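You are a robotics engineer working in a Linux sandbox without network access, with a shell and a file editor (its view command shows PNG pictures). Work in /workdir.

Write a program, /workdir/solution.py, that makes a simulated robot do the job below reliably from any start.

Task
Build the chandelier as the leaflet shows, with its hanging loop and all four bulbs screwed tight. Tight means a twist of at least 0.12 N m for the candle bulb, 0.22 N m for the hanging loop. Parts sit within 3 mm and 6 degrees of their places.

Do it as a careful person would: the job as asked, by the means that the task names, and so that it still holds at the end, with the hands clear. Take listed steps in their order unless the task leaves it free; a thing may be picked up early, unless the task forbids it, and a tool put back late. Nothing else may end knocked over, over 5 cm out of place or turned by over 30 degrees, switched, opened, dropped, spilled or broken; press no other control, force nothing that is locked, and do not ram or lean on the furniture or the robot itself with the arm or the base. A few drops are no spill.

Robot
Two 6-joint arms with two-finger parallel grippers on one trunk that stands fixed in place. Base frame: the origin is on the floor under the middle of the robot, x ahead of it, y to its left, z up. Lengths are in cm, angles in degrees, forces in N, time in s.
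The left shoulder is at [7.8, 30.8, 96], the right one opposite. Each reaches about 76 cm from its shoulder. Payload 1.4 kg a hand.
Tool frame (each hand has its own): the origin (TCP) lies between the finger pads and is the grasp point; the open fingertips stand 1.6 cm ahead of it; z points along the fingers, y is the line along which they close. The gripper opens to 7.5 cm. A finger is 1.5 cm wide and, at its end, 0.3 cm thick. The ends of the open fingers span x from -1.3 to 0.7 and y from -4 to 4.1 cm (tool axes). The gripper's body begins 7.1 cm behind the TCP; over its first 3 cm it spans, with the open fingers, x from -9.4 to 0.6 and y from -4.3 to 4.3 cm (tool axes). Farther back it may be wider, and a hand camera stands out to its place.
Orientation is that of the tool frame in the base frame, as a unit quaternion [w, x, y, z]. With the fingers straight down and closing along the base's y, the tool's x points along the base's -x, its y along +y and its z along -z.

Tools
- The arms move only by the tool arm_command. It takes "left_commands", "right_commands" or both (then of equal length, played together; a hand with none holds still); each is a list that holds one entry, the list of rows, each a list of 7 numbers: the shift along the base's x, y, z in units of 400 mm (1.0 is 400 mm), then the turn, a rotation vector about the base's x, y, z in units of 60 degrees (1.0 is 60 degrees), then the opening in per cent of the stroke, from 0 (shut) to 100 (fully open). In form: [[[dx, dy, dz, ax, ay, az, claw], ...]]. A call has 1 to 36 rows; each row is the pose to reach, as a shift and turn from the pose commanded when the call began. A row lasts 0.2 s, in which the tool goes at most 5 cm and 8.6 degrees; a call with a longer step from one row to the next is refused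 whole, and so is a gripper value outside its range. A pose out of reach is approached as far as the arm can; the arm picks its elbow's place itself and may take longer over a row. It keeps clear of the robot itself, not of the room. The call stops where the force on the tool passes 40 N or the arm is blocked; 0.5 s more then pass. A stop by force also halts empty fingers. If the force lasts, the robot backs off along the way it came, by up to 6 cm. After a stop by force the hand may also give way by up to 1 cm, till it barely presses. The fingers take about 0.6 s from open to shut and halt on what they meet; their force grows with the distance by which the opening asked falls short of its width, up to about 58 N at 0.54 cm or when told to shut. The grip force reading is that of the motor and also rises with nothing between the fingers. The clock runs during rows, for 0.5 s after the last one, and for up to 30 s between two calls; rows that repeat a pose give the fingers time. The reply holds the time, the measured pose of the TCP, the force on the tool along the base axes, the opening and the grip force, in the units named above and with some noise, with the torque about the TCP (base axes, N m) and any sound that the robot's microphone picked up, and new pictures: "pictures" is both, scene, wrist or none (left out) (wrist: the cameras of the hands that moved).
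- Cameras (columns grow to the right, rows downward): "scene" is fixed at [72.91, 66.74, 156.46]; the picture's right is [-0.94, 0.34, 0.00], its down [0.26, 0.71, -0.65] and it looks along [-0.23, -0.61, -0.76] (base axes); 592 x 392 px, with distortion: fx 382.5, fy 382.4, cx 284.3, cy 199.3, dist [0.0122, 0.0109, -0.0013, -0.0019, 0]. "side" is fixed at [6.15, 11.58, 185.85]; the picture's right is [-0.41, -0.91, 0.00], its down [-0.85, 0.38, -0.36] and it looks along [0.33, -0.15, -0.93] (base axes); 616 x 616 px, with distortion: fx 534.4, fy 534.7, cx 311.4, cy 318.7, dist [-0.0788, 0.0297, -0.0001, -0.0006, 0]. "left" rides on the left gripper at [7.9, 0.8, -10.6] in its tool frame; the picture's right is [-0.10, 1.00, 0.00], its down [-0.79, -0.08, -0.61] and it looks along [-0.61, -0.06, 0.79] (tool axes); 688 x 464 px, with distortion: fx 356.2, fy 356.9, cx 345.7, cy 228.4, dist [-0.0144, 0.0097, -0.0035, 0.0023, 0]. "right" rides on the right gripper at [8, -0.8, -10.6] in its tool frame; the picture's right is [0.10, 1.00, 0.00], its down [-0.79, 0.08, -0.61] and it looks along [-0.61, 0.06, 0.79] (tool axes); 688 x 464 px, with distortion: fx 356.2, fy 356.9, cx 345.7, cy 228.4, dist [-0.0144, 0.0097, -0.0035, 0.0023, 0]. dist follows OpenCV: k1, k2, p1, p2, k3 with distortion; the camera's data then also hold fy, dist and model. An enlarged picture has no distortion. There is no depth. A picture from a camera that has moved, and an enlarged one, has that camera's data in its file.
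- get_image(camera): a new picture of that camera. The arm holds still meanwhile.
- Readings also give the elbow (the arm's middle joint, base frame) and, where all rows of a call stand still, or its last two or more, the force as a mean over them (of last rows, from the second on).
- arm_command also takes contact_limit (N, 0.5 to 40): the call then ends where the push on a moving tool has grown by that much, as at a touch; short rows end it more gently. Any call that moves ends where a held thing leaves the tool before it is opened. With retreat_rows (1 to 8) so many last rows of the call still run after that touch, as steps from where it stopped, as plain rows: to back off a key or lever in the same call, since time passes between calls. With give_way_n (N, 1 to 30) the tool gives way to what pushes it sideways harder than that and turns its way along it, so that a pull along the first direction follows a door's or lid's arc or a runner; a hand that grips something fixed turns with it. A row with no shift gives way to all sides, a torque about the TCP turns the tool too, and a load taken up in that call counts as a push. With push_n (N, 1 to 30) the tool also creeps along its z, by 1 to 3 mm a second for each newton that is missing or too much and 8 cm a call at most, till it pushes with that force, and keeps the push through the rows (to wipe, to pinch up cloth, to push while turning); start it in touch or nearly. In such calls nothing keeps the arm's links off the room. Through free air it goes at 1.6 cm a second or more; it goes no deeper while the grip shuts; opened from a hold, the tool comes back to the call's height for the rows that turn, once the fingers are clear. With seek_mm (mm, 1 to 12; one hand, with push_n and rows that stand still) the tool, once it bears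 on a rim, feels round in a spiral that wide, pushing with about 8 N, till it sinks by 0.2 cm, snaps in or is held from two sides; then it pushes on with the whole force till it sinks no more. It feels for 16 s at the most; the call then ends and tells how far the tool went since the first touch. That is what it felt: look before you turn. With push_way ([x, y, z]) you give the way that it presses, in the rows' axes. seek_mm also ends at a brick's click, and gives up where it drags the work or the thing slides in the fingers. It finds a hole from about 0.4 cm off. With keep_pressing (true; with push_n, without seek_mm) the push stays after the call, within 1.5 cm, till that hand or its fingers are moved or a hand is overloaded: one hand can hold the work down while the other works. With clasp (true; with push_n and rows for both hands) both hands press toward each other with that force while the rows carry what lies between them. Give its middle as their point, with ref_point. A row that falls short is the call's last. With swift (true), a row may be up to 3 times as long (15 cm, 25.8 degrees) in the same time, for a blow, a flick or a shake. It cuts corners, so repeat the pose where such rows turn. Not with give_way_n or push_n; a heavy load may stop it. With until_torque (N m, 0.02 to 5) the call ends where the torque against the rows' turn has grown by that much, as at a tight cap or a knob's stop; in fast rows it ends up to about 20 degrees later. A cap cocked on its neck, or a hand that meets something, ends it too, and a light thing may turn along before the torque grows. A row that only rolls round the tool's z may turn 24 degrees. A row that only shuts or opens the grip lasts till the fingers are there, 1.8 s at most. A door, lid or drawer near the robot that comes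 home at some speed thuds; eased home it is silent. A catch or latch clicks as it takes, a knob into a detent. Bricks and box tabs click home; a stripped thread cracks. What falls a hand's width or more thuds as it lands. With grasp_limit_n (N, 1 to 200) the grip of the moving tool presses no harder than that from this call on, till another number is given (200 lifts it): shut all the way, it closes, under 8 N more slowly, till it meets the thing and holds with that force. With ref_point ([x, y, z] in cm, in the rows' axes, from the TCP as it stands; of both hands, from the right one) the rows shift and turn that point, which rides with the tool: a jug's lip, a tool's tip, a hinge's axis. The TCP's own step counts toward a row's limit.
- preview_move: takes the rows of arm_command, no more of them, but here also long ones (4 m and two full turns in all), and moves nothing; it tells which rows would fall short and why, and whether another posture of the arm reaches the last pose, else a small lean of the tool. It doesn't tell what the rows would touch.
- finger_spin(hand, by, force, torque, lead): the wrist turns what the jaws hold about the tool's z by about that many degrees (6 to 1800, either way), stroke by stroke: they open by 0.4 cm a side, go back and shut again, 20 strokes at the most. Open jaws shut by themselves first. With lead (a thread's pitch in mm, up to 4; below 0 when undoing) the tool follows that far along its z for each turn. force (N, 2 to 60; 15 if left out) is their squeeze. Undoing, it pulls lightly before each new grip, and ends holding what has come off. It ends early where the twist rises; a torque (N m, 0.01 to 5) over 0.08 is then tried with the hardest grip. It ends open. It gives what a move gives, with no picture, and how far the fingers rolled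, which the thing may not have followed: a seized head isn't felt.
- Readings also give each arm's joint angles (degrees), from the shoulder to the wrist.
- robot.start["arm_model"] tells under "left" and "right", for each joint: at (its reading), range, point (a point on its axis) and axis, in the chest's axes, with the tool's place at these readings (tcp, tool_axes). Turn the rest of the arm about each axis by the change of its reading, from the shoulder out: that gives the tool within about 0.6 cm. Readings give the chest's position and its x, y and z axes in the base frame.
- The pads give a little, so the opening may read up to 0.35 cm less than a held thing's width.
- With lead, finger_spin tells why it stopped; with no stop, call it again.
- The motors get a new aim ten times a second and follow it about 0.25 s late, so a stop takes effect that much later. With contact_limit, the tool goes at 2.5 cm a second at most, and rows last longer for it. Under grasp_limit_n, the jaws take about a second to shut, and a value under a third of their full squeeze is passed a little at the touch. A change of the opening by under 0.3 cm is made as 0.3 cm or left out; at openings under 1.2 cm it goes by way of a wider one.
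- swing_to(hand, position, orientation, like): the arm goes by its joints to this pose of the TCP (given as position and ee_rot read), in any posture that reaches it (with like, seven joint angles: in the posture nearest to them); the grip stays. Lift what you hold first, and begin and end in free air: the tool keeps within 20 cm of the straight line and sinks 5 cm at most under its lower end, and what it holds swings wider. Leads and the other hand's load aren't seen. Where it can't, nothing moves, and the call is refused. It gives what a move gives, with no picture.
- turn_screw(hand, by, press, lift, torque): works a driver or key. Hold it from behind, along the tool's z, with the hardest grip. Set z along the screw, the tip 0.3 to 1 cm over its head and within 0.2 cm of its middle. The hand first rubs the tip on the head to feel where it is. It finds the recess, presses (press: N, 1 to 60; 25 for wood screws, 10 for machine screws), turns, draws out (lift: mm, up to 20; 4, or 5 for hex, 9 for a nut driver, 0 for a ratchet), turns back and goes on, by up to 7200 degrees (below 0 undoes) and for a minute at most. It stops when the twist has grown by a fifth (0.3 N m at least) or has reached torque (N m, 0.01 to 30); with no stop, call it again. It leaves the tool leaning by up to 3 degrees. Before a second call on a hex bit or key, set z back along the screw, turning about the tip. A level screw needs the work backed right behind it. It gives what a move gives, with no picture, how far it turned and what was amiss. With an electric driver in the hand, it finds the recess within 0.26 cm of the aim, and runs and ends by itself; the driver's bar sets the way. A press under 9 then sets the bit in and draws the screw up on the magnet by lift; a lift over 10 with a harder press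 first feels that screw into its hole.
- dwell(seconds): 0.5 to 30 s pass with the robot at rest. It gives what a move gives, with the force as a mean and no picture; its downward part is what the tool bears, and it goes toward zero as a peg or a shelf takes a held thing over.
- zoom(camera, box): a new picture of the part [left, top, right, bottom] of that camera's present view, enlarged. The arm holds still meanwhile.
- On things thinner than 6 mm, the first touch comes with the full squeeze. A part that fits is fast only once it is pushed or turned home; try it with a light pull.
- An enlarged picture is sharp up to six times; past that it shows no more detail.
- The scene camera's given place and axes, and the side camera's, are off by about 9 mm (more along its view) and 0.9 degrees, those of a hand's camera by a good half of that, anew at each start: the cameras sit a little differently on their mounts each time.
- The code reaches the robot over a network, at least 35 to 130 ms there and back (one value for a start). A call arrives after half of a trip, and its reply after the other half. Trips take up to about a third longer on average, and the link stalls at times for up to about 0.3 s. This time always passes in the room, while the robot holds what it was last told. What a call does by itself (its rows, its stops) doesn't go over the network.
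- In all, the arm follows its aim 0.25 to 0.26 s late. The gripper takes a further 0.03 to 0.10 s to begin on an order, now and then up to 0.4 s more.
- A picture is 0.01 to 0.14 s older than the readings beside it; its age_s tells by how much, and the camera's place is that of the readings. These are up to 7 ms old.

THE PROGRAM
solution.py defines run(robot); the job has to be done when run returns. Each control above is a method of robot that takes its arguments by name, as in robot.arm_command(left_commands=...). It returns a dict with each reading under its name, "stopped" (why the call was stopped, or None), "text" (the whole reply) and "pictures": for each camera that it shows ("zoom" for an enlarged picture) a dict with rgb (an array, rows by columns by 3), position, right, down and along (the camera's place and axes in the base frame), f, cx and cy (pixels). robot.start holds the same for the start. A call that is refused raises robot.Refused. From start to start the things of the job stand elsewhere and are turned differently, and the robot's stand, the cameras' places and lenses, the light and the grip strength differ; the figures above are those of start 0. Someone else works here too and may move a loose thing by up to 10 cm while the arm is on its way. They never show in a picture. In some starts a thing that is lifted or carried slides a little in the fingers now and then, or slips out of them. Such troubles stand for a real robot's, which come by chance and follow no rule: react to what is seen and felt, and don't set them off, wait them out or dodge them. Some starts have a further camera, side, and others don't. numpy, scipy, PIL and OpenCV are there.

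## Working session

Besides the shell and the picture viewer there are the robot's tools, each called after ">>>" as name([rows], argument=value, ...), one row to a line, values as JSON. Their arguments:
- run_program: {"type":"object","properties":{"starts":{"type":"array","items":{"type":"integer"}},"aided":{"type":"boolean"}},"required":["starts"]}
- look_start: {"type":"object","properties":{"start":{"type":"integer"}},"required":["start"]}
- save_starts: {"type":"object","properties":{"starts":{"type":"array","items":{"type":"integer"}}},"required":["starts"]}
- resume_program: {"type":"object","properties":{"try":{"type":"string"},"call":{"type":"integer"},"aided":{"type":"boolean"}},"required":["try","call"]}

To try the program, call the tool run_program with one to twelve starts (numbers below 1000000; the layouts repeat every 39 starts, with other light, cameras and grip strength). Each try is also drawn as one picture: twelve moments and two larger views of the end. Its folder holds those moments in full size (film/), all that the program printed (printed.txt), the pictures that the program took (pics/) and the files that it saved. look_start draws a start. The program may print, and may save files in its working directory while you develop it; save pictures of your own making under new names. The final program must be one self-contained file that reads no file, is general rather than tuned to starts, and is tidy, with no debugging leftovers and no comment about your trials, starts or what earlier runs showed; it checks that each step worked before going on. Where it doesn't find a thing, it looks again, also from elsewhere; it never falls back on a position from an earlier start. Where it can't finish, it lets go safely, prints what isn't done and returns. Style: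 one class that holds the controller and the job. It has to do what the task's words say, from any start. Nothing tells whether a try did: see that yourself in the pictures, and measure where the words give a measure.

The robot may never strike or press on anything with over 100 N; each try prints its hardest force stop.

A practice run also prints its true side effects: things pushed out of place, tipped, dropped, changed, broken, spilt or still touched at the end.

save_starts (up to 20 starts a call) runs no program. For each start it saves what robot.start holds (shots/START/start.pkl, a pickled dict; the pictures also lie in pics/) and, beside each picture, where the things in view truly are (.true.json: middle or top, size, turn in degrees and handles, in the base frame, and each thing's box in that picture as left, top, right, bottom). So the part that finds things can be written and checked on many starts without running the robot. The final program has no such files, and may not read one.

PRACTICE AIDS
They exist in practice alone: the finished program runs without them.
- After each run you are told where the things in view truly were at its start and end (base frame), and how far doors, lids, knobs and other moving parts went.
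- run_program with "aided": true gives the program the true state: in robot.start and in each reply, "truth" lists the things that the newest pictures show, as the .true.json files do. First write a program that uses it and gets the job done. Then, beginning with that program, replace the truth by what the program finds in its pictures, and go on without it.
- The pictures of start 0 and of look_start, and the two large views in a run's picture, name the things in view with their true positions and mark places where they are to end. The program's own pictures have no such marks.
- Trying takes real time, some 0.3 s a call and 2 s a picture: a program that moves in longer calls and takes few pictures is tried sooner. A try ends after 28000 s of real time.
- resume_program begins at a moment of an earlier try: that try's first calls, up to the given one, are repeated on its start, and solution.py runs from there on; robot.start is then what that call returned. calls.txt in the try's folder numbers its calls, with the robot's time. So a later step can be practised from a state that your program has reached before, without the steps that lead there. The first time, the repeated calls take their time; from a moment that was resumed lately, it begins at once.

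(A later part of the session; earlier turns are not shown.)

```bash
cd /workdir/src; cat h_control.py i_look.py
```

```text
# ---------------------------------------------------------------- the job

SURVEY = np.array([(9, 13, 99, 52, 51, 105), (-8, 26, 89, 74, 36, 70), (-23, 29, 73, 77, 51, 99), (-21, 29, 65, 71, 78, 109),
                   (21, 41, 40, 77, 101, 107), (26, 34, 63, 52, 92, -80), (32, -2, 122, 53, 141, -85),
                   (74, 0, 116, 79, 129, -74), (8, -24, 131, 58, 130, -103), (-21, 12, 85, 67, 112, -50)], float)
MARGIN, FLIGHT, HOVER = 2.4, 8.5, 2.0
TIPPING, WRIST_DRAG = 7.0, 0.11
# A sweep into a seat at four moments: the share of the tipping, the way ahead and the depth (cm), and the push (N).
SWEEP = ((1.0, 1.0, 0.0, 0.0), (-0.2, 0.1, 0.05, 0.0), (0.2, 0.3, 0.6, 0.7), (0.3, 1.8, 1.0, 0.0))
NO_FORCE = np.zeros(3)


class Setback(Exception):
    """A step has not worked and has to be planned anew."""


class Builder:
    """Controls the two arms and builds the chandelier with them."""

    def __init__(self, robot):
        self.robot, self.state = robot, dict(robot.start)
        self.random = np.random.default_rng(0)
        self.arms = {hand: Record(errors=ERROR_MEAN.copy(), aimed=self.read(hand), sides=np.zeros(6), play=0.0,
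                                  opening=self.state[hand + "_opening"], item=None, held=None, source=None,
                                  parked=False, clear=0.0, trunk=trunk_for(hand),
                                  lens=view_of(robot.start["pictures"][hand]))
                     for hand in SIDE}
        self.table = Record(near=0.0, right=-56.0, left=56.0, top=TABLE + 14)
        self.things, self.hub, self.site, self.steps = [], None, None, leaflet_steps()
        self.setbacks, self.seats_in_doubt = 0, False

    # ------------------------------------------------------------ moving

    def call(self, control, **arguments):
        try:
            reply = getattr(self.robot, control)(**arguments)
        except self.robot.Refused as refusal:
            raise Setback(f"a call was refused: {refusal}") from refusal
        self.state.update({name: value for name, value in reply.items() if name != "pictures"})
        return reply

    def read(self, hand):
        w, x, y, z = self.state[hand + "_ee_rot"]
        return pose(self.state[hand + "_position"], Rotation.from_quat([x, y, z, w]).as_matrix())

    def joints(self, hand):
        return joints_for(hand, self.read(hand))

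    def tool(self, hand):
        return true_tool(hand, self.joints(hand), self.arms[hand].errors, self.arms[hand].play)

    def send(self, hand, tools, **options):
        """Command a list of poses, one a row. Returns why the arm was stopped, if it was."""
        arm = self.arms[hand]
        arm.parked, claw = False, float(np.clip(100 * arm.opening / STROKE, 0, 100))
        for first in range(0, len(tools), 36):
            part = tools[first:first + 36]
            rows = [[*(gap(tool, arm.aimed) / ([40] * 3 + [60] * 3)).tolist(), claw] for tool in part]
            stopped = self.call("arm_command", **{hand + "_commands": [rows]}, **options)["stopped"]
            arm.aimed = self.read(hand) if stopped or "seek_mm" in options else part[-1]
            if arm.item:
                arm.item.frame = self.tool(hand) @ arm.held
            if stopped:
                return stopped
        return None

    def follow(self, hand, path, force=None, stride=4.7, hold=0, **options):
        """Take the joints along a path, in free air or with the held thing's tip exerting a force (N)."""
        arm, path = self.arms[hand], np.array(path)
        start = last = self.joints(hand)
        sides = []
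        for joints in path:
            moving = np.abs(joints - last) > 0.04
            arm.sides, last = np.where(moving, np.sign(joints - last), arm.sides), np.where(moving, joints, last)
            sides.append(arm.sides)
        loads = [(np.zeros(3), NO_FORCE if force is None else force)]
        if arm.item:
            sort = arm.item.kind
            loads = [(carry(arm.held, sort.tip), loads[0][1]), (carry(arm.held, sort.shape.middle), sort.weight * Z)]
        tools = [arm.aimed]
        for tool in links(hand, joint_commands(hand, path, np.array(sides), loads))[3]:
            step = gap(tool, tools[-1])
            count = int(max(length(step[:3]) / stride, length(step[3:]) / 8.3)) + 1
            tools += [nudge(tools[-1], step * (k + 1) / count) for k in range(count)]
        stopped = self.send(hand, tools[1:] + tools[-1:] * hold, **options)
        slews = np.r_[start[0], path[:-2, 0] if not stopped else (), self.joints(hand)[0]]
        for change in np.diff(slews):
            arm.play = float(np.clip(arm.play + change / arm.errors[14], -1, 1))
        if stopped and not options:
            raise Setback(f"the {hand} arm was stopped: {stopped}")
        if force is None:
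            miss = gap(self.read(hand), links(hand, path[-1])[3])
            arm.aimed = nudge(arm.aimed, 0.35 * miss / max(1, length(miss[:3])))
        return stopped

    def readings(self, hand, tools):
        """Joint readings for true tool poses that are passed in this order."""
        arm = self.arms[hand]
        change = readings_for(hand, tools[-1], arm.errors, arm.play)[0] - self.joints(hand)[0]
        return readings_for(hand, tools, arm.errors, np.sign(change) if abs(change) > 0.1 else arm.play)

    def glide(self, hand, goal, pace=1.5, **how):
        """Move the tool straight to a pose, by the pace (cm) a row, and ease it in there."""
        start = self.tool(hand)
        step = gap(goal, start)
        count = int(max(length(step[:3]) / pace, length(step[3:]) / 6)) + 1
        shares = np.r_[1:count, count - np.array([0.45, 0.12, 0])] / count
        path = self.readings(hand, np.array([nudge(start, step * share) for share in shares]))
        if joint_room(path).min() < min(-1.5, joint_room(self.joints(hand)) - 0.5):
            raise Setback(f"the {hand} arm cannot reach its aim")
        return self.follow(hand, path, **how)

    def rise(self, hand, height):
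        """Lift the tool straight by the height, or as far as the arm reaches."""
        tools = np.array([raised(self.tool(hand), lift) for lift in np.linspace(height, 0, 12)[:-1]])
        reachable = joint_room(readings_for(hand, tools, self.arms[hand].errors)) > 0
        if reachable.any():
            self.glide(hand, tools[reachable.argmax()])

    def draw_back(self, hand):
        """Rise again to the height from which the hand has come down."""
        height = self.arms[hand].clear - self.tool(hand)[2, 3]
        if height > 0.6:
            self.rise(hand, height)

    def grip(self, hand, opening, squeeze=200):
        self.arms[hand].opening = min(opening, STROKE)
        self.send(hand, [self.arms[hand].aimed], grasp_limit_n=squeeze)
        return self.state[hand + "_opening"]

    def travel(self, hand, goal, opening=None):
        """Take an arm round everything to a pose or posture, with the other arm at rest."""
        arm = self.arms[hand]
        if goal is not PARK:
            self.park(OTHER[hand])
        start = self.joints(hand)
        goal = goal if np.ndim(goal) == 1 else self.readings(hand, goal[None])[0]
        now = self.state[hand + "_opening"]
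        opening = arm.opening if opening is None else min(opening, STROKE)
        balls = [hand_balls(now)] + ([hand_balls(opening)[:-len(BODY_BALLS)]] if abs(opening - now) > 0.5 and not arm.item else [])
        if arm.item:
            skin = carry(arm.held, arm.item.shape.skin)
            balls[1:] = [np.c_[skin, np.full(len(skin), 0.2)]]
        balls, obstacles, ends = np.vstack(balls), self.others(arm.item), np.array([start, goal])
        at_ends, places = self.rooms(hand, ends, balls, obstacles), links(hand, ends)[3][:, :3, 3]
        margins = np.r_[FLIGHT, np.full(at_ends.shape[1] - 1, MARGIN)]

        def free(joints, care):
            """The room that is needed grows with the distance from either end, and a load stays over the table."""
            tcp = links(hand, joints)[3][:, :3, 3]
            away = np.linalg.norm(tcp[:, None] - places, axis=2)[..., None]
            needed = np.minimum(at_ends, 0.7 * at_ends) - 0.1 + margins * care ** 2 * away / 20
            over_table = tcp[:, 0] > min(self.table.near + 5, places[:, 0].min() - 3) if arm.item else True
            return (self.rooms(hand, joints, balls, obstacles) > np.minimum(needed.min(1), care * margins)).all(1) & over_table

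        for care in (1.0, 0.7, 0.4):
            way = find_way(hand, start, goal, functools.partial(free, care=care), self.random)
            if way:
                break
        else:
            raise Setback(f"there is no free way for the {hand} arm")
        path = np.vstack([joint_steps(hand, one, other, 1.0) for one, other in zip([start] + way, way)])
        chosen = [0]
        while chosen[-1] < len(path) - 1:
            chosen.append(min(chosen[-1] + int(np.clip(min(chosen[-1] + 2, len(path) - chosen[-1]) / 2, 1, 4)), len(path) - 1))
        arm.opening, arm.clear = opening, 0.0
        self.follow(hand, path[chosen])
        arm.clear = self.tool(hand)[2, 3]

    def park(self, hand):
        if not self.arms[hand].parked:
            self.travel(hand, PARK)
            self.arms[hand].parked = True
    # ------------------------------------------------------------ looking

    def look(self, hand, at=None, half=5.0):
        """A view by a hand's camera: the whole picture, or an enlarged one that spans half (cm) round a point."""
        arm = self.arms[hand]
        if at is None:
            picture = self.call("get_image", camera=hand)["pictures"][hand]
        else:
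            lens = arm.lens
            lens.frame = camera_pose(hand, self.joints(hand), arm.errors, arm.play)
            pixel, depth = project(lens, at)
            span = lens.size * min(half * lens.f / depth / lens.size[1], 0.5)
            pixel = np.clip(pixel, span, lens.size - span)
            picture = self.call("zoom", camera=hand, box=[round(v) for v in np.r_[pixel - span, pixel + span]])["pictures"]["zoom"]
        view = view_of(picture)
        view.hand, view.play, view.opening = hand, arm.play, self.state[hand + "_opening"]
        view.joints, view.mount = joints_for(hand, view.frame @ inverse(MOUNT[hand])), nudge(MOUNT[hand], arm.errors[15:])
        view.frame = camera_pose(hand, view.joints, arm.errors, arm.play)
        block_view(view, self.things)
        return view

    def look_at(self, point, distance=30.0, hands=SIDE):
        """Take a camera to some place from which it sees a point from about this distance, and look."""
        choices = []
        for hand in hands:
            axes = aim(self.random.uniform(-180, 180, 300), self.random.uniform(-25, 55, 300))
            rays = axes @ unit([-0.31, 0, 0.95]) * distance * self.random.uniform(0.8, 1.3, (300, 1))
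            tools = poses(point - rays - axes @ MOUNT[hand][:3, 3], axes)
            costs = self.stand_costs(hand, tools, [0], self.arms[hand].opening, self.things, 2.0)
            costs += 6 * np.abs(unit(rays)[:, 2] + 0.88) + self.random.uniform(0, 1, 300) + self.arms[hand].parked
            choices.append((costs.min(), hand, tools[costs.argmin()]))
        cost, hand, tool = min(choices, key=lambda choice: choice[0])
        if np.isinf(cost):
            return None
        self.travel(hand, tool)
        return self.look(hand)

    def missing(self, sorts=AT_START):
        """The kinds of which not all are known."""
        return [sort for sort in sorts if sum(item.kind is sort for item in self.things) < sort.count]

    def search(self, views, sorts, least, centres=None, fallen=False):
        """Add the missing things of these kinds that the views show."""
        wanted = [(sort, rest) for sort in self.missing(sorts) for rest in sort.rests + sort.fallen * fallen]
        if centres is None:
            centres = list(itertools.product(np.arange(22, 80, TILE), np.arange(-64, 70, TILE)))
        for item in discover(views, self.things, wanted, centres, least) if wanted else ():
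            if self.missing([item.kind]):
                self.things.append(item)

    def comb(self, sorts, near, fallen=False):
        """Look all over the table, beginning near a point, till no thing of these kinds is missing."""
        xs = np.arange(self.table.near + 9, 75, 18)
        spots = [np.array([x, y, TABLE]) for x in xs for y in np.linspace(self.table.right + 10, self.table.left - 10, 6)]
        views = []
        for spot in [np.r_[near[:2], TABLE]] * 2 + sorted(spots, key=lambda spot: length(spot - near)):
            view = self.look_at(spot) if self.missing(sorts) else None
            if view:
                views = views[-1:] + [view]
                self.search([view], sorts, 0.48, fallen=fallen)
                self.search(views, sorts, 0.4, [spot], fallen)
        return not self.missing(sorts)

    def survey(self):
        """Look over the table with both hands: this finds the things and tells the errors of the arms."""
        views, errors = [], {hand: arm.errors for hand, arm in self.arms.items()}
        covariance = {hand: np.diag(ERROR_SPREAD ** 2) for hand in SIDE}
        for hand, posture in itertools.product(SIDE, SURVEY):
            self.travel(hand, posture, 0.0)
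            view = self.look(hand)
            slopes = camera_slopes(view, errors[hand])[1]
            register(view, self.things, slopes @ covariance[hand] @ slopes.T + np.diag((3 * SLACK) ** 2))
            views.append(view)
            for stage in range(2):
                trace(view, self.things, 7)
                covariance = adjust(views, self.things, errors)
                rate(views, self.things)
                self.things = [item for item in self.things if item.rating > 0.33]
                if not stage:
                    self.search([view], AT_START, 0.48)
            view.maps.clear()
            self.arms[hand].errors = errors[hand]
        for play in (5, 0):
            for view in views:
                trace(view, self.things, play)
            adjust(views, self.things, errors)
            for item in self.things if play else ():
                polish(views_of(views, item), item)
        for hand in SIDE:
            self.arms[hand].errors = errors[hand]
        rate(views, self.things)
        self.things = [item for item in self.things if item.rating > 0.33]
        self.search(views, AT_START, 0.36)
        self.things += find_leaflet(views, self.things)
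        for view in views:
            block_view(view, self.things)
        self.table = table_bounds(views)
        self.comb(AT_START, np.array([40.0, 0.0, TABLE]))
        for full in [item for item in self.things if item.kind is FULL_RACK]:
            rack = thing(RACK, full.frame)
            self.things = [item for item in self.things if item is not full] + [rack]
            self.things += [thing(ARM, rack.frame @ place, rack) for place in RACK_PLACES]
        self.hub = next((item for item in self.things if item.kind is HUB), None)
        return True

    def forget(self, item):
        self.things = [other for other in self.things if other is not item]

    def sight_loose(self, hand, item):
        """Look at a loose thing from where the hand is and bring its place up to date. Returns whether it is there."""
        view, before = self.look(hand), item.frame
        share = outline(view, item.shape, before, item).share
        polish([view], item, (1.0, 1.0, 0.1, 0.3, 0.3, 10.0), play=1.0)
        if item.rating > 0.4 and item.sightings > min(0.25, 0.6 * share):
            return True
        item.frame = before
        if item.seat:
            self.seats_in_doubt = True
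            return False
        self.forget(item)
        centres = [middle_of(item)[:2] + TILE * np.array(tile) for tile in itertools.product((-0.5, 0.5), repeat=2)]
        self.search([view], [item.kind], 0.42, centres, True)
        self.comb([item.kind], middle_of(item), True)
        return False

    def sight_held(self, hand, views):
        """Measure in some views how the hand holds its thing. Returns whether they show it."""
        arm = self.arms[hand]
        grip = np.array(arm.item.kind.grips[0][0], float)
        pivot = carry(arm.held, grip)
        inner = [Record(**{**vars(view), "frame": view.mount}) for view in views]
        for view in inner:
            block_view(view, [])
        for angles, play in (((0, -7, 7), 0.6), ((-40, -28, -16, 0, 16, 28, 40), 1.5)):
            starts = [pose(pivot, turn(Y * angle)) @ pose(-pivot) @ arm.held for angle in angles]
            held, rating, _ = best_fit(inner, arm.item.shape, starts, IN_HAND, pivot=grip, play=play)
            if rating > 0.3:
                arm.held, arm.item.frame = held, self.tool(hand) @ held
                return True
        return False

    def group(self, base=None):
        """A base with all that sits on it; for the hub, the whole chandelier."""
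        base = base or self.hub
        return [base] + [item for item in self.things if item.seat and (base is self.hub or self.base_of(item.seat) is base)]

    def base_of(self, place):
        return place.base.part if place.base else self.hub

    def sight_base(self, views, base, point, turns=(0,), play=0.8):
        """Measure in some views where the hub or an arm stands, most closely near a point.

        Returns its pose as these views have it, or None if they show that it is not there."""
        group, back = self.group(base), inverse(base.frame)
        whole = union(*[moved(item.shape, back @ item.frame) for item in group])
        for view in views:
            block_view(view, [item for item in self.things if not any(item is member for member in group)])
        frame, pivot, share = base.frame, carry(back, point), outline(views[0], whole, base.frame).share
        if share > 0.12:
            starts = [spun(frame, point, angle) for angle in turns]
            frame, rating, _ = best_fit(views, whole, starts, (0.6, 0.6, 0.15, 0.3, 0.3, 2.0), COARSE[2:] + FINE[3:],
                                        pivot=pivot, play=play * (share > 0.25))
            if rating < (0.33 if share > 0.5 or len(turns) > 1 else 0.14):
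                return None
            level = pose(np.r_[carry(frame, pivot)[:2], point[2]], turn(Z * heading(frame[:3, 0]))) @ pose(-pivot)
            for item in group if rating > 0.33 else ():
                item.frame = level @ back @ item.frame
        for view in views:
            block_view(view, self.things)
        return fit(views, base.shape, frame, (0.06, 0.06, 0.04, 0.05, 0.05, 0.3), FINE[3:], base, pivot)

    def find_chandelier(self):
        """Look for the chandelier where it has got to, and then for each of its arms."""
        for play in (3.0, 6.0, 11.0, 11.0):
            view = self.look_at(self.hub.frame[:3, 3] + 4 * Z, 34)
            if view and self.sight_base([view], self.hub, self.hub.frame[:3, 3], np.arange(-45, 45, 5), play) is not None:
                for place in (place for place in self.steps[0] if place.part):
                    self.sight_base([view], place.part, middle_of(place.part))
                return
        raise Setback("the chandelier is not where it stood")

    def height_of(self, view, item):
        """How far above its seat a view shows a part; None if it does not show it there."""
        place, base = item.seat, self.base_of(item.seat)
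        item.seat = None
        frame = self.sight_base([view], base, middle_of(item))
        item.seat = place
        if frame is None:
            return None
        seated = pose((frame @ place.frame)[:3, 3], item.frame[:3, :3])
        starts = [raised(seated, lift) for lift in np.arange(0, min(place.mouth, 5.0), 0.5)]
        spread = (0.06, 0.06, 0.5, 1.0, 1.0, 2.0 if place.kind is ARM else 15.0)
        found, rating, share = best_fit([view], item.shape, starts, spread, FINE, item, pivot=np.zeros(3))
        if rating < 0.45 and place.kind is LOOP:
            starts = [spun(start, start[:3, 3], yaw) for start in starts for yaw in range(0, 180, 20)]
            found, rating, share = best_fit([view], item.shape, starts, spread, FINE, item, pivot=np.zeros(3))
        if rating < 0.3 or share < 0.15:
            return None
        axes = turn(Z * heading(found[:3, 0]))
        item.frame = pose(self.seat_pose(place)[:3, 3] + found[:3, 3] - seated[:3, 3], axes)
        return found[2, 3] - seated[2, 3]

    def inspect(self, item, expected=0.0):
        """How far above its seat a part is. Unless the first look shows what is expected, more are taken."""
        heights = []
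        for attempt in range(4):
            hand = min(SIDE, key=lambda hand: self.arms[hand].parked)
            view = self.look_at(middle_of(item), 24) if attempt else self.look(hand)
            height = self.height_of(view, item) if view else None
            heights += [] if height is None else [height]
            if len(heights) > 1 or heights and abs(heights[0] - expected) < 0.2:
                return min(heights, key=lambda height: abs(height - expected))
            if attempt == 1 and not heights:
                self.find_chandelier()
        return heights[0] if heights else None
```

```bash
cd /workdir/src; cat j_plan.py
```

```text
    # ------------------------------------------------------------ planning

    def rooms(self, hand, joints, tool_balls, obstacles):
        """For each posture, the room that the arm has to the table's top, to its ends and to each obstacle."""
        arm, table = self.arms[hand], self.table
        centres, radii = arm_balls(hand, joints, arm.errors, tool_balls)
        ends = np.minimum(centres[..., 1] - table.right, table.left - centres[..., 1]) + 1.5
        return np.c_[(centres[..., 2] - table.top - radii).min(1), (ends - radii).min(1),
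                     clearances(centres, radii, [arm.trunk, *obstacles])]

    def stand_costs(self, hand, tools, lifts, opening, obstacles, least=0.3, costs=0.0):
        """What it costs the hand to be at each pose, at each of the lifts above it: infinite where it cannot."""
        costs = np.broadcast_to(costs, tools.shape[:-2]).astype(float).ravel()
        flat, balls = tools.reshape(-1, 4, 4), hand_balls(min(opening, STROKE))
        postures = np.zeros((len(lifts), len(flat), 6))
        for lift, joints in zip(lifts, postures):
            some = np.isfinite(costs)
            joints[some] = readings_for(hand, raised(flat[some], lift), self.arms[hand].errors)
            room = joint_room(joints[some])
            costs[some] += np.where(room > 2, 3 * np.exp(-np.abs(room) / 7) / len(lifts), np.inf)
        for joints in postures:
            some = np.isfinite(costs)
            if some.any():
                rooms = self.rooms(hand, joints[some], balls, obstacles) - least
                rooms[:, 0] += 0.2
                crowding = np.exp(-np.abs(rooms) / 0.6) @ np.r_[1.0, np.full(rooms.shape[1] - 1, 3.0)]
                costs[some] += np.where(rooms.min(1) > 0, crowding, np.inf)
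        return costs.reshape(tools.shape[:-2])

    def pick_costs(self, hand, item, frames, obstacles):
        """For a thing at each of these poses: the cost of each grasp, and the opening that it takes."""
        grasps = grasps_of(item.kind)
        tools = frames[..., None, None, None, :, :] @ grasps.tools
        steep = np.where(tools[..., 2, 2] < -0.5, grasps.costs, np.inf)
        costs, openings, width = np.full(steep.shape, np.inf), np.zeros(steep.shape), girth(item.kind, item.frame)
        for extra, least, penalty in ((2.4, 0.3, 0.0), (1.1, 0.3, 1.0), (0.6, -0.15, 8.0)):
            open_to = np.where(costs > penalty + 1.5, steep + penalty, np.inf)
            if penalty < 2 or costs.min() > penalty:
                these = self.stand_costs(hand, tools, (0, hover_over(item)), width + extra, obstacles, least, open_to)
                costs, openings = np.minimum(costs, these), np.where(these < costs, width + extra, openings)
        return costs, openings

    def ease(self, item, obstacles):
        """The cost of the best grasp of a thing by either hand."""
        return min(self.pick_costs(hand, item, item.frame, obstacles)[0].min() for hand in SIDE)

    def seat_costs(self, hand, place, frame, obstacles):
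        """For a seat at this pose and each grasp: the cost, the drop, and the yaw by which the part is turned there."""
        grasps = grasps_of(place.kind)
        tools, opening = frame @ grasps.tools, girth(place.kind, frame) + 1.2
        sensible = np.isfinite(grasps.costs).any(-1, keepdims=True) & (np.abs(TILTS[:, None]) <= 90)
        above = self.stand_costs(hand, tools, [place.mouth + HOVER], opening, obstacles, costs=np.where(sensible, 0, np.inf))
        costs = np.array([self.stand_costs(hand, tools, [drop], opening, obstacles, costs=above) + 0.25 * drop
                          for drop in place.drops])
        costs, drops = costs.min(0), np.array(place.drops)[costs.argmin(0)]
        if place.kind is ARM:
            return costs, drops, np.zeros(costs.shape)
        best = np.broadcast_to(costs.argmin(-1)[..., None], costs.shape)
        return np.take_along_axis(costs, best, -1), np.take_along_axis(drops, best, -1), YAWS[best] - YAWS

    def others(self, item):
        return [other for other in self.things if other is not item]

    def seat_pose(self, place, site=None):
        """Where a seat is, or would be with the hub at a site."""
        if site is None:
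            return self.base_of(place).frame @ place.frame
        return (site @ place.base.frame if place.base else site) @ place.frame

    def built(self, site, sort=None):
        """The chandelier at a site as it stands when the turn of this kind has come."""
        steps = itertools.takewhile(lambda step: step[0].kind is not sort, self.steps)
        return [thing(HUB, site)] + [thing(place.kind, self.seat_pose(place, site)) for step in steps for place in step]

    def choose(self, items, places):
        """The best way to bring one of these parts to one of these empty seats, such that the others stay possible."""
        sort = places[0].kind
        plans = [[Record(cost=np.inf, item=item, seat=place) for place in places] for item in items]
        for hand in SIDE:
            picks = [self.pick_costs(hand, item, item.frame, self.others(item)) for item in items]
            fixed = [item for item in self.things if item.kind is not sort or item.seat]
            for column, place in enumerate(places if any(np.isfinite(pick[0]).any() for pick in picks) else ()):
                costs, drops, yaws = self.seat_costs(hand, place, self.seat_pose(place), fixed)
                for row, (pick, openings) in enumerate(picks):
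                    total = pick + costs + 0.3 * self.arms[hand].parked + (items[row].seat.effort if items[row].seat else 0)
                    total += self.setbacks * (self.random.uniform(0, 1.5, len(YAWS)) + self.random.uniform())
                    best, plan = np.unravel_index(total.argmin(), total.shape), plans[row][column]
                    if total[best] < plan.cost:
                        vars(plan).update(cost=total[best], hand=hand, grasp=grasps_of(sort).tools[best],
                                          opening=openings[best], drop=drops[best], yaw=yaws[best])
        pairs = zip(*linear_sum_assignment([[min(plan.cost, 40) for plan in row] for row in plans]))
        return min((plans[row][column] for row, column in pairs), key=lambda plan: plan.cost)

    def choose_spot(self, item, places, site, reserved=()):
        """The best way to set a part down elsewhere, from where it can be brought to one of the seats."""
        sort, grasps = item.kind, grasps_of(item.kind)
        later = [other for other in self.others(item) if other is not self.hub and not other.seat] + self.built(site, sort)
        around = later + self.group()
        fixed = [other for other in later if other.kind is not sort]
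        picks = {hand: self.pick_costs(hand, item, item.frame, self.others(item)) for hand in SIDE}
        usable = {hand: np.min([self.seat_costs(hand, place, self.seat_pose(place, site), fixed)[0] for place in places], 0)
                  for hand in SIDE}
        hands = [hand for hand in SIDE if np.isfinite(picks[hand][0]).any()]
        rest = min(sort.rests + sort.fallen, key=lambda rest: abs(rest[2, 2] - item.frame[2, 2]))
        turns = about(2, [0.0] if is_round(sort, rest) else YAWS)
        grid = np.mgrid[self.table.near + 7:62:2.0, self.table.right + 9:self.table.left - 9:2.0].reshape(2, -1).T
        grid = np.c_[grid, np.full(len(grid), TABLE)]
        size = np.linalg.norm(carry(rest, sort.shape.skin)[:, :2], axis=1).max()
        room = clearances(grid[:, None] + 2 * Z, np.array([size]), [*around, *reserved, *self.built(site)]).min(1)
        reach = {hand: np.linalg.norm(grid - foot(hand) * (1, 1, 0) - TABLE * Z, axis=1) for hand in SIDE}
        worth = np.where(room > 1.2, 4 * np.exp(-np.abs(room) / 2), np.inf) + np.linalg.norm(grid - middle_of(item), axis=1) / 40
        for some in (hands, [hand for hand in SIDE if np.isfinite(usable[hand]).any()]):
            worth += np.min([((reach[hand] - 38) / 14) ** 4 for hand in some] or [np.inf], 0)
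        best = Record(cost=np.inf)
        for count in range(24):
            spot = worth.argmin()
            if np.isinf(worth[spot]) or best.cost < 6 + count / 2 and count > 3:
                break
            frames = poses(grid[spot], turns) @ rest
            there = {hand: self.pick_costs(hand, item, frames, around)[0] for hand in SIDE}
            onward = np.min([(there[hand] + usable[hand]).reshape(len(frames), -1).min(1) for hand in SIDE], 0)
            for hand in hands:
                put = there[hand] if sort.period else there[hand].min(-1, keepdims=True)
                total = picks[hand][0] + put + np.minimum(onward, 30)[:, None, None, None] + worth[spot]
                index = np.unravel_index(total.argmin(), total.shape)
                if total[index] < best.cost:
                    spin = 0 if sort.period else YAWS[there[hand][index[:3]].argmin()] - YAWS[index[3]]
                    best = Record(cost=total[index], item=item, hand=hand, grasp=grasps.tools[index[1:]],
                                  opening=picks[hand][1][index[1:]], holder=None,
                                  goal=frames[index[0]] @ pose(axes=turn(Z * spin)))
            worth[np.linalg.norm(grid - grid[spot], axis=1) < 5] = np.inf
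        return best

    def choose_strokes(self, sort, frame, obstacles):
        """The hand and tilt that turn a standing part about its axis best, and the yaws that the strokes may take."""
        yaws, opening = np.arange(0, 360, 5.0), 2 * np.abs(sort.shape.skin[:, :2]).max() + 1.6
        tilts = np.array([0.0, -8, 8, -16, 16, -25, 25, -35, 35])
        tools, best = turning_tools(sort, frame, yaws, tilts[:, None]), Record(cost=np.inf)
        for hand in SIDE:
            low = self.stand_costs(hand, tools, [0], opening, obstacles, 0.5)
            entries = self.stand_costs(hand, tools, [4.5], opening, obstacles, costs=low)
            for tilt, costs, entry in zip(tilts, low, entries):
                order = np.roll(np.arange(len(yaws)), -np.isinf(costs).argmax())
                for possible, run in itertools.groupby(order, lambda k: np.isfinite(costs[k])):
                    run = list(run)
                    cost = 100 / len(run) + abs(tilt) / 10 + 0.2 * entry[run].min() + 0.3 * self.arms[hand].parked
                    cost += 3 * (5 * len(run) <= sort.period)
                    if possible and len(run) > 8 and cost < best.cost:
                        best = Record(cost=cost, hand=hand, tilt=tilt, opening=opening, low=yaws[run[0]],
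                                      high=yaws[run[0]] + 5 * (len(run) - 1), entry=yaws[run[0]] + 5 * entry[run].argmin())
        return best

    def choose_slide(self, site):
        """The best way to slide the hub to a site, and the poses that it passes."""
        hub, best = self.hub, Record(cost=np.inf)
        fixed = [item for item in self.others(hub) if item.kind is ARM or not item.kind.grips]
        step = gap(site, hub.frame)
        for hand in SIDE:
            pick, openings = self.pick_costs(hand, hub, hub.frame, self.others(hub))
            for angle in wrap(step[5], 90) + np.array([-90, 0, 90]):
                frames = np.array([nudge(hub.frame, np.r_[step[:2], 0, 0, 0, angle] * share) for share in np.linspace(0, 1, 5)])
                total = pick + abs(angle) / 60
                for frame in frames[1:]:
                    total = self.stand_costs(hand, frame @ grasps_of(HUB).tools, (0, 3), 3.4, fixed, 1.0, total)
                index = np.unravel_index(total.argmin(), total.shape)
                if total[index] < best.cost:
                    best = Record(cost=total[index], item=hub, hand=hand, grasp=grasps_of(HUB).tools[index],
                                  opening=openings[index], goal=frames[-1])
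        return best

    def choose_site(self):
        """Where to build: clear of what is fixed, within easy reach, and with little to be moved for it."""
        hub, arms = self.hub, self.steps[0]
        x, y, yaw = np.mgrid[self.table.near + 9:52:1.5, -27:27.1:1.5, 0:90:15].reshape(3, -1)
        sites = np.vstack([hub.frame[None], poses(np.c_[x, y, np.full(len(x), TABLE)], about(2, yaw))])
        spokes = np.array([place.frame[:3, 0] for place in arms])
        balls = np.vstack([(0, 0, 2, 5.2), np.c_[8 * spokes + 4 * Z, [1.5] * 4], np.c_[12.6 * spokes + 3 * Z, [2.7] * 4]])
        centres = balls[:, :3] @ sites[:, :3, :3].transpose(0, 2, 1) + sites[:, None, :3, 3]
        way = sites[:, :3, 3] - hub.frame[:3, 3]
        lane = hub.frame[:3, 3] + 2 * Z + way[:, None] * np.linspace(0.1, 1, 8)[:, None]
        around = self.others(hub)
        movable = np.array([bool(item.kind.grips) and item.kind is not ARM for item in around])
        room, lane_room = clearances(centres, balls[:, 3], around), clearances(lane, np.full(8, 5.2), around)
        lane_room[0] = FIELD_REACH
        tubes = centres[:, 5:, :2]
        reach = np.array([np.linalg.norm(tubes - foot(hand)[:2], axis=2) for hand in SIDE])
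        rack = next(item for item in self.things if item.kind is ARM)
        rack_hand = int(rack.frame[1, 3] < 0)
        edge = tubes[..., 0].min(1) - self.table.near
        slack = np.r_[0.0, np.ones(len(x))]
        costs = ((np.maximum(reach.min(0) - 41, 0) / 4) ** 2).sum(1) + ((np.maximum(reach[rack_hand] - 48, 0) / 5) ** 2).sum(1)
        costs += (np.maximum(24 - tubes[..., 0], 0) ** 2).sum(1) / 12 + 3 * np.exp(-np.abs(room[:, ~movable].min(1)) / 1.5)
        costs += (np.minimum(room - 1.5, lane_room - 1.2)[:, movable] < 0).sum(1) + slack * (3 + np.linalg.norm(way, axis=1) / 20)
        costs[(edge < 1.3 + 1.5 * slack) | (room[:, ~movable].min(1) < 0.5 + slack) | (lane_room[:, ~movable].min(1) < 0.3)] = np.inf
        fixed = [item for item, loose in zip(around, movable) if not loose]
        hand = list(SIDE)[rack_hand]
        picks = [self.pick_costs(hand, item, item.frame, [other for other in fixed if other is not item])[0]
                 for item in fixed if item.kind is ARM]
        best = Record(cost=np.inf, start=None)
        for _ in range(12):
            index = costs.argmin()
            if costs[index] >= best.cost:
                break
            site, cost = sites[index], costs[index]
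            costs[(np.linalg.norm(way - way[index], axis=1) < 2.5) & (np.abs(wrap(np.r_[1e3, yaw] - np.r_[1e3, yaw][index], 90)) < 16) & (slack == slack[index])] = np.inf
            built = self.built(site)
            seats = [self.seat_costs(hand, place, self.seat_pose(place, site), fixed + built[:1])[0] for place in arms]
            ways = np.array([[min((pick + seat).min(), 14) for seat in seats] for pick in picks])
            cost += 0.4 * np.maximum(ways[linear_sum_assignment(ways)] - 4, 0).sum()
            for place in (place for step in self.steps for place in step if cost < best.cost):
                frame = self.seat_pose(place, site)
                if place.thread:
                    standing = [item for item in built + fixed if length(item.frame[:3, 3] - frame[:3, 3]) > 0.1]
                    cost += 0.2 * self.choose_strokes(place.kind, frame, standing).cost
            slide = self.choose_slide(site) if index and cost < best.cost else None
            if cost < best.cost and (not slide or np.isfinite(slide.cost)):
                best = Record(cost=cost, frame=site, start=hub.frame, stays=not index)
        return best
```

```bash
cd /workdir/src; cat k_skills.py l_job.py
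```

```text
    # ------------------------------------------------------------ handling

    def close_on(self, plan):
        """Go to a thing, see that it is still there, and close the fingers on it."""
        hand, item, arm = plan.hand, plan.item, self.arms[plan.hand]
        before = item.frame
        self.travel(hand, raised(before @ plan.grasp, hover_over(item)), plan.opening)
        if not self.sight_loose(hand, item):
            raise Setback(f"the {item.kind.name} is not where it was")
        if is_round(item.kind, item.frame):
            item.frame = pose(item.frame[:3, 3], before[:3, :3])
        change = gap(item.frame @ plan.grasp, before @ plan.grasp)
        if length(change[:3]) > 1.2 or length(change[3:]) > 8:
            raise Setback(f"the {item.kind.name} has moved")
        goal = item.frame @ plan.grasp
        self.glide(hand, raised(goal, 1.5))
        self.glide(hand, goal, 0.5)
        miss = gap(self.tool(hand), goal)
        if length(miss[:2]) > 0.25 or miss[2] > 0.25:
            self.glide(hand, goal, 0.5)
        if self.tool(hand)[2, 3] > goal[2, 3] + 0.6:
            raise Setback(f"the fingers do not get down beside the {item.kind.name}")
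        held = inverse(self.tool(hand)) @ item.frame
        if abs(self.grip(hand, 0.0, item.kind.squeeze) - grasps_of(item.kind).width + 0.1) > 0.45:
            self.grip(hand, plan.opening)
            raise Setback(f"the fingers have missed the {item.kind.name}")
        arm.item, arm.held = item, pose(-Y * carry(held, item.kind.grips[0][0])[1]) @ held

    def take(self, plan):
        """Pick a part up, and note how to put it back."""
        hand, item, place = plan.hand, plan.item, plan.item.seat
        self.close_on(plan)
        self.arms[hand].source = Record(hand=hand, item=item, grasp=plan.grasp, opening=plan.opening, goal=item.frame,
                                        holder=item.holder, seat=place, yaw=0.0, drop=0.0)
        item.holder = item.seat = None
        height = item.frame[2, 3] + hover_over(item) + 3.0 * (item.kind is ARM)
        if place:
            place.part, place.done = None, False
            self.rock(hand, raised(item.frame, place.mouth + 0.4), NO_FORCE)
        self.rise(hand, height - item.frame[2, 3])

    def let_go(self, hand, widest=STROKE):
        """Open the fingers a little and rise clear of the thing."""
        arm = self.arms[hand]
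        item, arm.item = arm.item, None
        self.grip(hand, min(widest, girth(item.kind, item.frame) + 1.2))
        self.rise(hand, hover_over(item))

    def set_down(self, plan):
        """Carry the held part to its goal on the table or in a holder."""
        hand, item = plan.hand, plan.item
        self.travel(hand, raised(plan.goal @ plan.grasp, 4.0))
        self.sight_held(hand, [self.look(hand)])
        goal = self.tool_for(hand, plan.goal)
        self.glide(hand, raised(goal, 2.0 if plan.holder else 0.6))
        if plan.holder:
            self.rock(hand, plan.goal)
        else:
            self.glide(hand, raised(goal, -0.15), 0.25, force=-0.8 * Z)
        item.frame, item.holder = plan.goal, plan.holder
        try:
            self.let_go(hand, plan.opening)
        finally:
            item.frame = plan.goal
        self.sight_loose(hand, item)

    def tool_for(self, hand, frame):
        """The tool's pose that puts the held thing at a pose; a round one may be turned about its own axis."""
        arm = self.arms[hand]
        tool = frame @ inverse(arm.held)
        if arm.item.kind is ARM or arm.item.kind.period and not is_upright(frame):
            return tool
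        now = self.tool(hand) @ arm.held
        return pose(frame[:3, 3], swing(now[:3, 2], frame[:3, 2]) @ now[:3, :3]) @ inverse(arm.held)

    def slide_hub(self, plan):
        """Slide the hub over the table with the hand taking about half of its weight."""
        hand, arm = plan.hand, self.arms[plan.hand]
        self.close_on(plan)
        goal = plan.goal @ inverse(arm.held)
        pull = 6 * Z + 2 * unit(gap(goal, self.tool(hand))[:3] * (1, 1, 0))
        try:
            self.follow(hand, [self.joints(hand)], 6 * Z, 0.6)
            for _ in range(3):
                self.glide(hand, goal, 1.0, force=pull, stride=1.2)
                miss = gap(goal, self.tool(hand))[:3] * (1, 1, 0)
                if length(miss) < 0.7:
                    break
                pull = 6 * Z + pull * (1, 1, 0) * 0.6 + np.minimum(1.5 * length(miss), 3) * unit(miss)
        finally:
            arm.item = None
            self.hub.frame = pose(np.r_[self.hub.frame[:2, 3], TABLE], turn(Z * heading(self.hub.frame[:3, 0])))
            self.follow(hand, [self.joints(hand)], NO_FORCE, 0.6)
            self.grip(hand, 4.0)
        self.rise(hand, 6.0)
        self.find_chandelier()

    def aim_at(self, hand, place):
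        """Look at the held part and its seat together. Returns the seat's pose as this hand sees it."""
        item, base = self.arms[hand].item, self.base_of(place)
        mouth = carry(raised(self.seat_pose(place), place.mouth), place.kind.tip)
        views = [self.look(hand), self.look(hand, (mouth + middle_of(item)) / 2, 6.5 if place.kind is ARM else 5.0)]
        if not self.sight_held(hand, views):
            raise Setback(f"the {item.kind.name} does not sit in the hand as it should")
        frame = self.sight_base(views, base, mouth)
        if frame is None:
            self.seats_in_doubt = True
            raise Setback(f"the seat of the {item.kind.name} is not where it was")
        return pose((frame @ place.frame)[:3, 3], turn(Z * heading(frame[:3, 0])) @ place.frame[:3, :3])

    def tipped(self, hand, frame, lean, shift):
        """The tool's pose that puts the held part at a pose, leant about its tip by a vector (degrees) and shifted."""
        tip = carry(frame, self.arms[hand].item.kind.tip)
        return pose(tip + shift, turn(np.cross(Z, lean))) @ pose(-tip) @ self.tool_for(hand, frame)

    def tip_from(self, hand, frame):
        """How far the held part's tip is from where it would be with the part at a pose."""
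        item = self.arms[hand].item
        return carry(item.frame, item.kind.tip) - carry(frame, item.kind.tip)

    def feel_in(self, hand, place, attempt):
        """Tip the held part, set it on the mouth of its seat short of the middle, and sweep it on while righting it.

        Its low edge dips in and so leads it to the middle. Returns the seat's pose if the part has sunk in."""
        sort = place.kind
        mouth = raised(self.aim_at(hand, place), place.mouth)
        outward = unit((mouth[:3, 3] - foot(hand)) * (1, 1, 0))
        ways = about(2, np.arange(45, 360, 90)) @ mouth[:3, 0] if sort is ARM else about(2, np.arange(0, 360, 45)) @ outward
        leans = ways * (TIPPING if sort.peg else -TIPPING)
        tools = np.array([self.tipped(hand, mouth, lean, 0.5 * Z) for lean in leans])
        costs = self.stand_costs(hand, tools, [0], grasps_of(sort).width, self.others(self.arms[hand].item), -0.5)
        best = (costs + 3 * np.abs(ways @ outward) + attempt * self.random.uniform(0, 2, len(ways))).argmin()
        way, lean = ways[best], leans[best]
        self.glide(hand, self.tipped(hand, mouth, lean, Z - 0.25 * way), 0.6)
        mouth = raised(self.aim_at(hand, place), place.mouth)
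        for _ in range(3):
            self.glide(hand, self.tipped(hand, mouth, lean, 0.5 * Z - 0.25 * way), 0.3)
            self.glide(hand, self.tipped(hand, mouth, lean, -0.2 * Z - 0.25 * way), 0.2, force=-1.2 * Z)
            touch = self.tip_from(hand, mouth)
            if abs(touch @ np.cross(Z, way)) < 0.15 and abs(touch @ way + 0.25) < 0.2:
                break
        leant, ahead, depth, push = (np.interp(range(16), (0, 5, 12, 15), values) for values in SWEEP)
        tools = np.array([self.tipped(hand, mouth, a * lean, b * way - c * Z) for a, b, c in zip(leant, ahead, depth)])
        self.follow(hand, self.readings(hand, tools), push[:, None] * way - 1.2 * Z)
        end = self.tip_from(hand, mouth)
        if end[2] < -0.45 and length(end[:2]) < 0.45:
            return pose(end * (1, 1, 0) - place.mouth * Z) @ mouth
        return None

    def rock(self, hand, frame, force=-2.5 * Z):
        """Take the held part up or down to a pose, rocking it less and less so that it does not bind."""
        height = self.tip_from(hand, frame)[2]
        shares = np.linspace(1, 0, 20)
        leans = about(2, 1080 * shares) @ X * 2.0 * np.minimum(2 * shares, 1)[:, None]
        tools = [self.tipped(hand, frame, lean, height * max(2 * share - 1, 0) * Z) for lean, share in zip(leans, shares)]
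        self.follow(hand, self.readings(hand, np.array(tools)), force)

    def lower(self, hand, place, goal):
        """Take a part that has entered its seat on down to a pose. Returns whether it may be let go there."""
        if not place.thread and place.kind is not ARM:
            self.glide(hand, self.tool_for(hand, goal), 0.8, force=-0.5 * Z)
        for _ in range(2):
            if self.tip_from(hand, goal)[2] > 0.4:
                self.rock(hand, goal)
        miss = self.tip_from(hand, goal)
        return miss[2] < 0.6 and length(miss[:2]) < 0.6 if place.kind is ARM else miss[2] < 0.6 + place.mouth / 2

    def insert(self, plan):
        """Bring the held part to its seat and let it go there."""
        hand, place, item = plan.hand, plan.seat, plan.item
        turned = pose(axes=turn(Z * plan.yaw))
        self.travel(hand, raised(self.seat_pose(place) @ turned @ plan.grasp, place.mouth + HOVER))
        for attempt in range(5):
            frame = self.feel_in(hand, place, attempt)
            if frame is not None and self.lower(hand, place, raised(frame, plan.drop)):
                break
            self.draw_back(hand)
        else:
            raise Setback(f"the {place.kind.name} does not go onto its seat")
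        axes = frame[:3, :3] if place.kind is ARM else turn(Z * heading(item.frame[:3, 0]))
        self.follow(hand, [self.joints(hand)], -0.5 * Z, 0.3)
        try:
            self.let_go(hand)
        finally:
            item.frame = pose(self.seat_pose(place)[:3, 3] + plan.drop * bool(place.thread) * Z, axes)
            item.seat, place.part, place.turned = place, item, 0.0

    def twist(self, hand):
        """The torque (N m) that holds the hand back in a clockwise turn, beyond its own friction."""
        return self.state[hand + "_torque"][2] - WRIST_DRAG

    def circle(self, plan, item, yaw, force=None):
        """Take the hand round the axis of a standing part to a yaw."""
        yaws = np.linspace(plan.yaw, yaw, int(abs(yaw - plan.yaw) / 7) + 2)[1:]
        tools, plan.yaw = turning_tools(item.kind, item.frame, yaws, plan.tilt), yaw
        self.follow(plan.hand, readings_for(plan.hand, tools, self.arms[plan.hand].errors), force)

    def stroke(self, plan, item):
        """Grip a part on its thread and turn it as far as the hand can. Returns whether it has got tight.

        As it comes home the steps get smaller, and the hand presses so that the table holds the chandelier."""
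        hand, place, thread = plan.hand, item.seat, item.seat.thread
        floor = self.seat_pose(place)[2, 3]
        try:
            if self.grip(hand, 0.0, 180 * thread.twist) < item.kind.grips[0][2] - 0.8:
                raise Setback(f"the fingers have missed the {item.kind.name}")
            while plan.yaw > plan.low:
                step = min(plan.yaw - plan.low, 4 if plan.firm else 10 if place.turned > thread.run else 65)
                sink = np.clip(item.frame[2, 3] - floor, 0, step / 360 * thread.pitch)
                item.frame = raised(spun(item.frame, item.frame[:3, 3], -step), -sink)
                place.turned += step
                self.circle(plan, item, plan.yaw - step, -(50 if plan.firm else 25) * thread.twist * Z)
                twist = self.twist(hand)
                plan.firm = plan.firm + 1 if twist > 0.11 else 0
                if plan.firm > 1 and twist > thread.twist + max(0.06, 0.28 - 0.04 * plan.firm):
                    return True
            return False
        finally:
            self.follow(hand, [self.joints(hand)], NO_FORCE)
            self.grip(hand, plan.opening)

    def screw(self, item):
        """Turn a part that stands on its thread, stroke by stroke. Returns whether it has got tight."""
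        plan, place = self.choose_strokes(item.kind, item.frame, self.others(item)), item.seat
        if np.isinf(plan.cost):
            raise Setback(f"no hand can turn the {item.kind.name}")
        plan.yaw, plan.firm, limit, tight = plan.entry, 0, place.turned + 2100, False
        self.travel(plan.hand, raised(turning_tools(item.kind, item.frame, plan.yaw, plan.tilt), 4.5), plan.opening)
        if self.height_of(self.look(plan.hand), item) is None and self.setbacks < 2:
            raise Setback(f"the {item.kind.name} does not show on its thread")
        self.glide(plan.hand, turning_tools(item.kind, item.frame, plan.yaw, plan.tilt), 0.8)
        while not tight and place.turned < limit:
            start = plan.high - ((plan.high - heading(item.frame[:3, 0])) % 180 if item.kind.period else 0)
            self.circle(plan, item, start if start > plan.low + 15 else plan.high)
            tight = self.stroke(plan, item)
        self.circle(plan, item, plan.entry)
        self.rise(plan.hand, 5.5)
        return tight
    # ------------------------------------------------------------ the steps

    def set_aside(self, item, places, site, reserved=()):
        plan = self.choose_spot(item, places, site, reserved)
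        if np.isinf(plan.cost):
            raise Setback(f"no hand can move the {item.kind.name}")
        self.take(plan)
        self.set_down(plan)

    def in_the_way(self, site, lane):
        """The loose parts that lie where the chandelier is to stand or pass, or that it would put out of reach."""
        whole, found = self.built(site), []
        for step in self.steps[1:]:
            then = self.built(site, step[0].kind)
            for item in (item for item in self.things if item.kind is step[0].kind):
                touches = max(overlap(item, other) for other in then + whole[:5] + lane) > -1.0
                if not touches and length(middle_of(item) - site[:3, 3]) < 28:
                    rest = [other for other in self.others(item) if other is not self.hub and other.kind is not ARM]
                    touches = self.ease(item, rest + then) > self.ease(item, rest) + 3.5
                if touches:
                    found.append((item, step))
        return found

    def make_room(self):
        """One move toward a hub that stands at its site with nothing in the way. Returns whether all is ready."""
        if not self.comb([HUB, ARM], np.array([35.0, 0.0, TABLE])):
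            raise Setback("the hub or an arm is not to be found")
        self.hub = next(item for item in self.things if item.kind is HUB)
        site = self.site = self.site if self.site and self.site.start is self.hub.frame else self.choose_site()
        if np.isinf(site.cost):
            raise Setback("there is no room to build the chandelier")
        count = 0 if site.stays else int(length(site.frame[:3, 3] - self.hub.frame[:3, 3]) / 2) + 2
        lane = [thing(HUB, pose(place)) for place in np.linspace(self.hub.frame[:3, 3], site.frame[:3, 3], count)[1:]]
        blocking = self.in_the_way(site.frame, lane)
        if blocking:
            costs = [self.ease(item, self.others(item)) + self.setbacks * self.random.uniform(0, 4) for item, _ in blocking]
            self.set_aside(*blocking[int(np.argmin(costs))], site.frame, lane)
        elif not site.stays:
            self.slide_hub(self.choose_slide(site.frame))
        return site.stays and not blocking

    def loose(self, sort):
        return [item for item in self.things if item.kind is sort and not item.seat]

    def mount(self, step):
        """One move toward a finished step: fetch a part and fit it, or see a fitted one home. Returns whether all is done.

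        An arm that no hand can turn far enough for its seat gets there by way of another seat."""
        sort = step[0].kind
        if self.seats_in_doubt:
            self.find_chandelier()
            self.seats_in_doubt = False
        if all(place.done or not place.part for place in step):
            if not self.loose(sort) and not self.comb([sort], self.hub.frame[:3, 3], True):
                raise Setback(f"the next {sort.name} is not to be found")
            empty, fitted = [place for place in step if not place.part], [place.part for place in step if place.part]
            plan = self.choose(self.loose(sort), empty)
            if sort is ARM and fitted and plan.cost > 10 + 3 * self.setbacks:
                plan = min(plan, self.choose(fitted, empty), key=lambda plan: plan.cost)
            if np.isinf(plan.cost):
                self.set_aside(plan.item, [plan.seat], self.hub.frame)
                return False
            self.take(plan)
            self.insert(plan)
            plan.seat.effort = plan.cost + 3
        self.finish(next(place for place in step if place.part and not place.done))
        return all(place.done for place in step)

    def finish(self, place):
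        """See that the part on a seat is there and home, and screw it tight if it has a thread."""
        item, name = place.part, place.kind.name
        height = self.inspect(item, item.frame[2, 3] - self.seat_pose(place)[2, 3])
        if height is None:
            self.forget(item)
            if self.comb([item.kind], middle_of(item), True):
                place.part = None
                raise Setback(f"the {name} has fallen off its seat")
            self.things.append(item)
        self.draw_back(min(SIDE, key=lambda hand: self.arms[hand].parked))
        place.tries += 1
        if place.thread:
            tight = self.screw(item)
            if not place.base:
                self.find_chandelier()
            height = self.inspect(item)
            if not tight and (height or 0) > 0.5:
                item.seat = place.part = None
            if not tight or (height or 0) > 0.3 and place.tries < 2:
                raise Setback(f"the {name} is not tight on its seat")
        elif (height or 0) > 0.15 + 0.1 * place.tries and np.isfinite(self.ease(item, self.others(item))):
            item.seat = place.part = None
            raise Setback(f"the {name} has stuck above its place")
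        place.done = True

    def recover(self):
        """Get the hands empty and clear: a held part goes back to where it was, and one that has fallen is looked for."""
        for hand, arm in self.arms.items():
            item = arm.item
            if item and self.grip(hand, 0.0, item.kind.squeeze) < 0.4:
                arm.item = None
                self.forget(item)
            self.draw_back(hand)
            if arm.item:
                (self.insert if arm.source.seat else self.set_down)(arm.source)
            elif item:
                self.comb([item.kind], middle_of(item), True)

    def persist(self, move, moves):
        """Repeat a move till it tells that its work is done, recovering from setbacks. Returns whether it has got there."""
        for _ in range(moves):
            try:
                self.recover()
                done, self.setbacks = move(), 0
                if done:
                    return True
            except Setback as trouble:
                print(f"Setback: {trouble}.")
                self.setbacks += 1
                if self.setbacks > 6:
                    break
        return False

    def leave(self):
        """Put down what is still held and take the hands away."""
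        self.recover()
        for hand in SIDE:
            self.park(hand)
        return True

    def build(self):
        going = self.hub or self.persist(self.survey, 3)
        going = going and (any(place.part for place in self.steps[0]) or self.persist(self.make_room, 24))
        for step in self.steps:
            going = going and (all(place.done for place in step) or self.persist(functools.partial(self.mount, step), 20))
        self.setbacks = 0
        self.persist(self.leave, 4)
        undone = [place.kind.name for step in self.steps for place in step if not place.done]
        print(f"Not fitted: {', '.join(undone)}." if undone else "The chandelier is built.")


def run(robot):
    Builder(robot).build()
```

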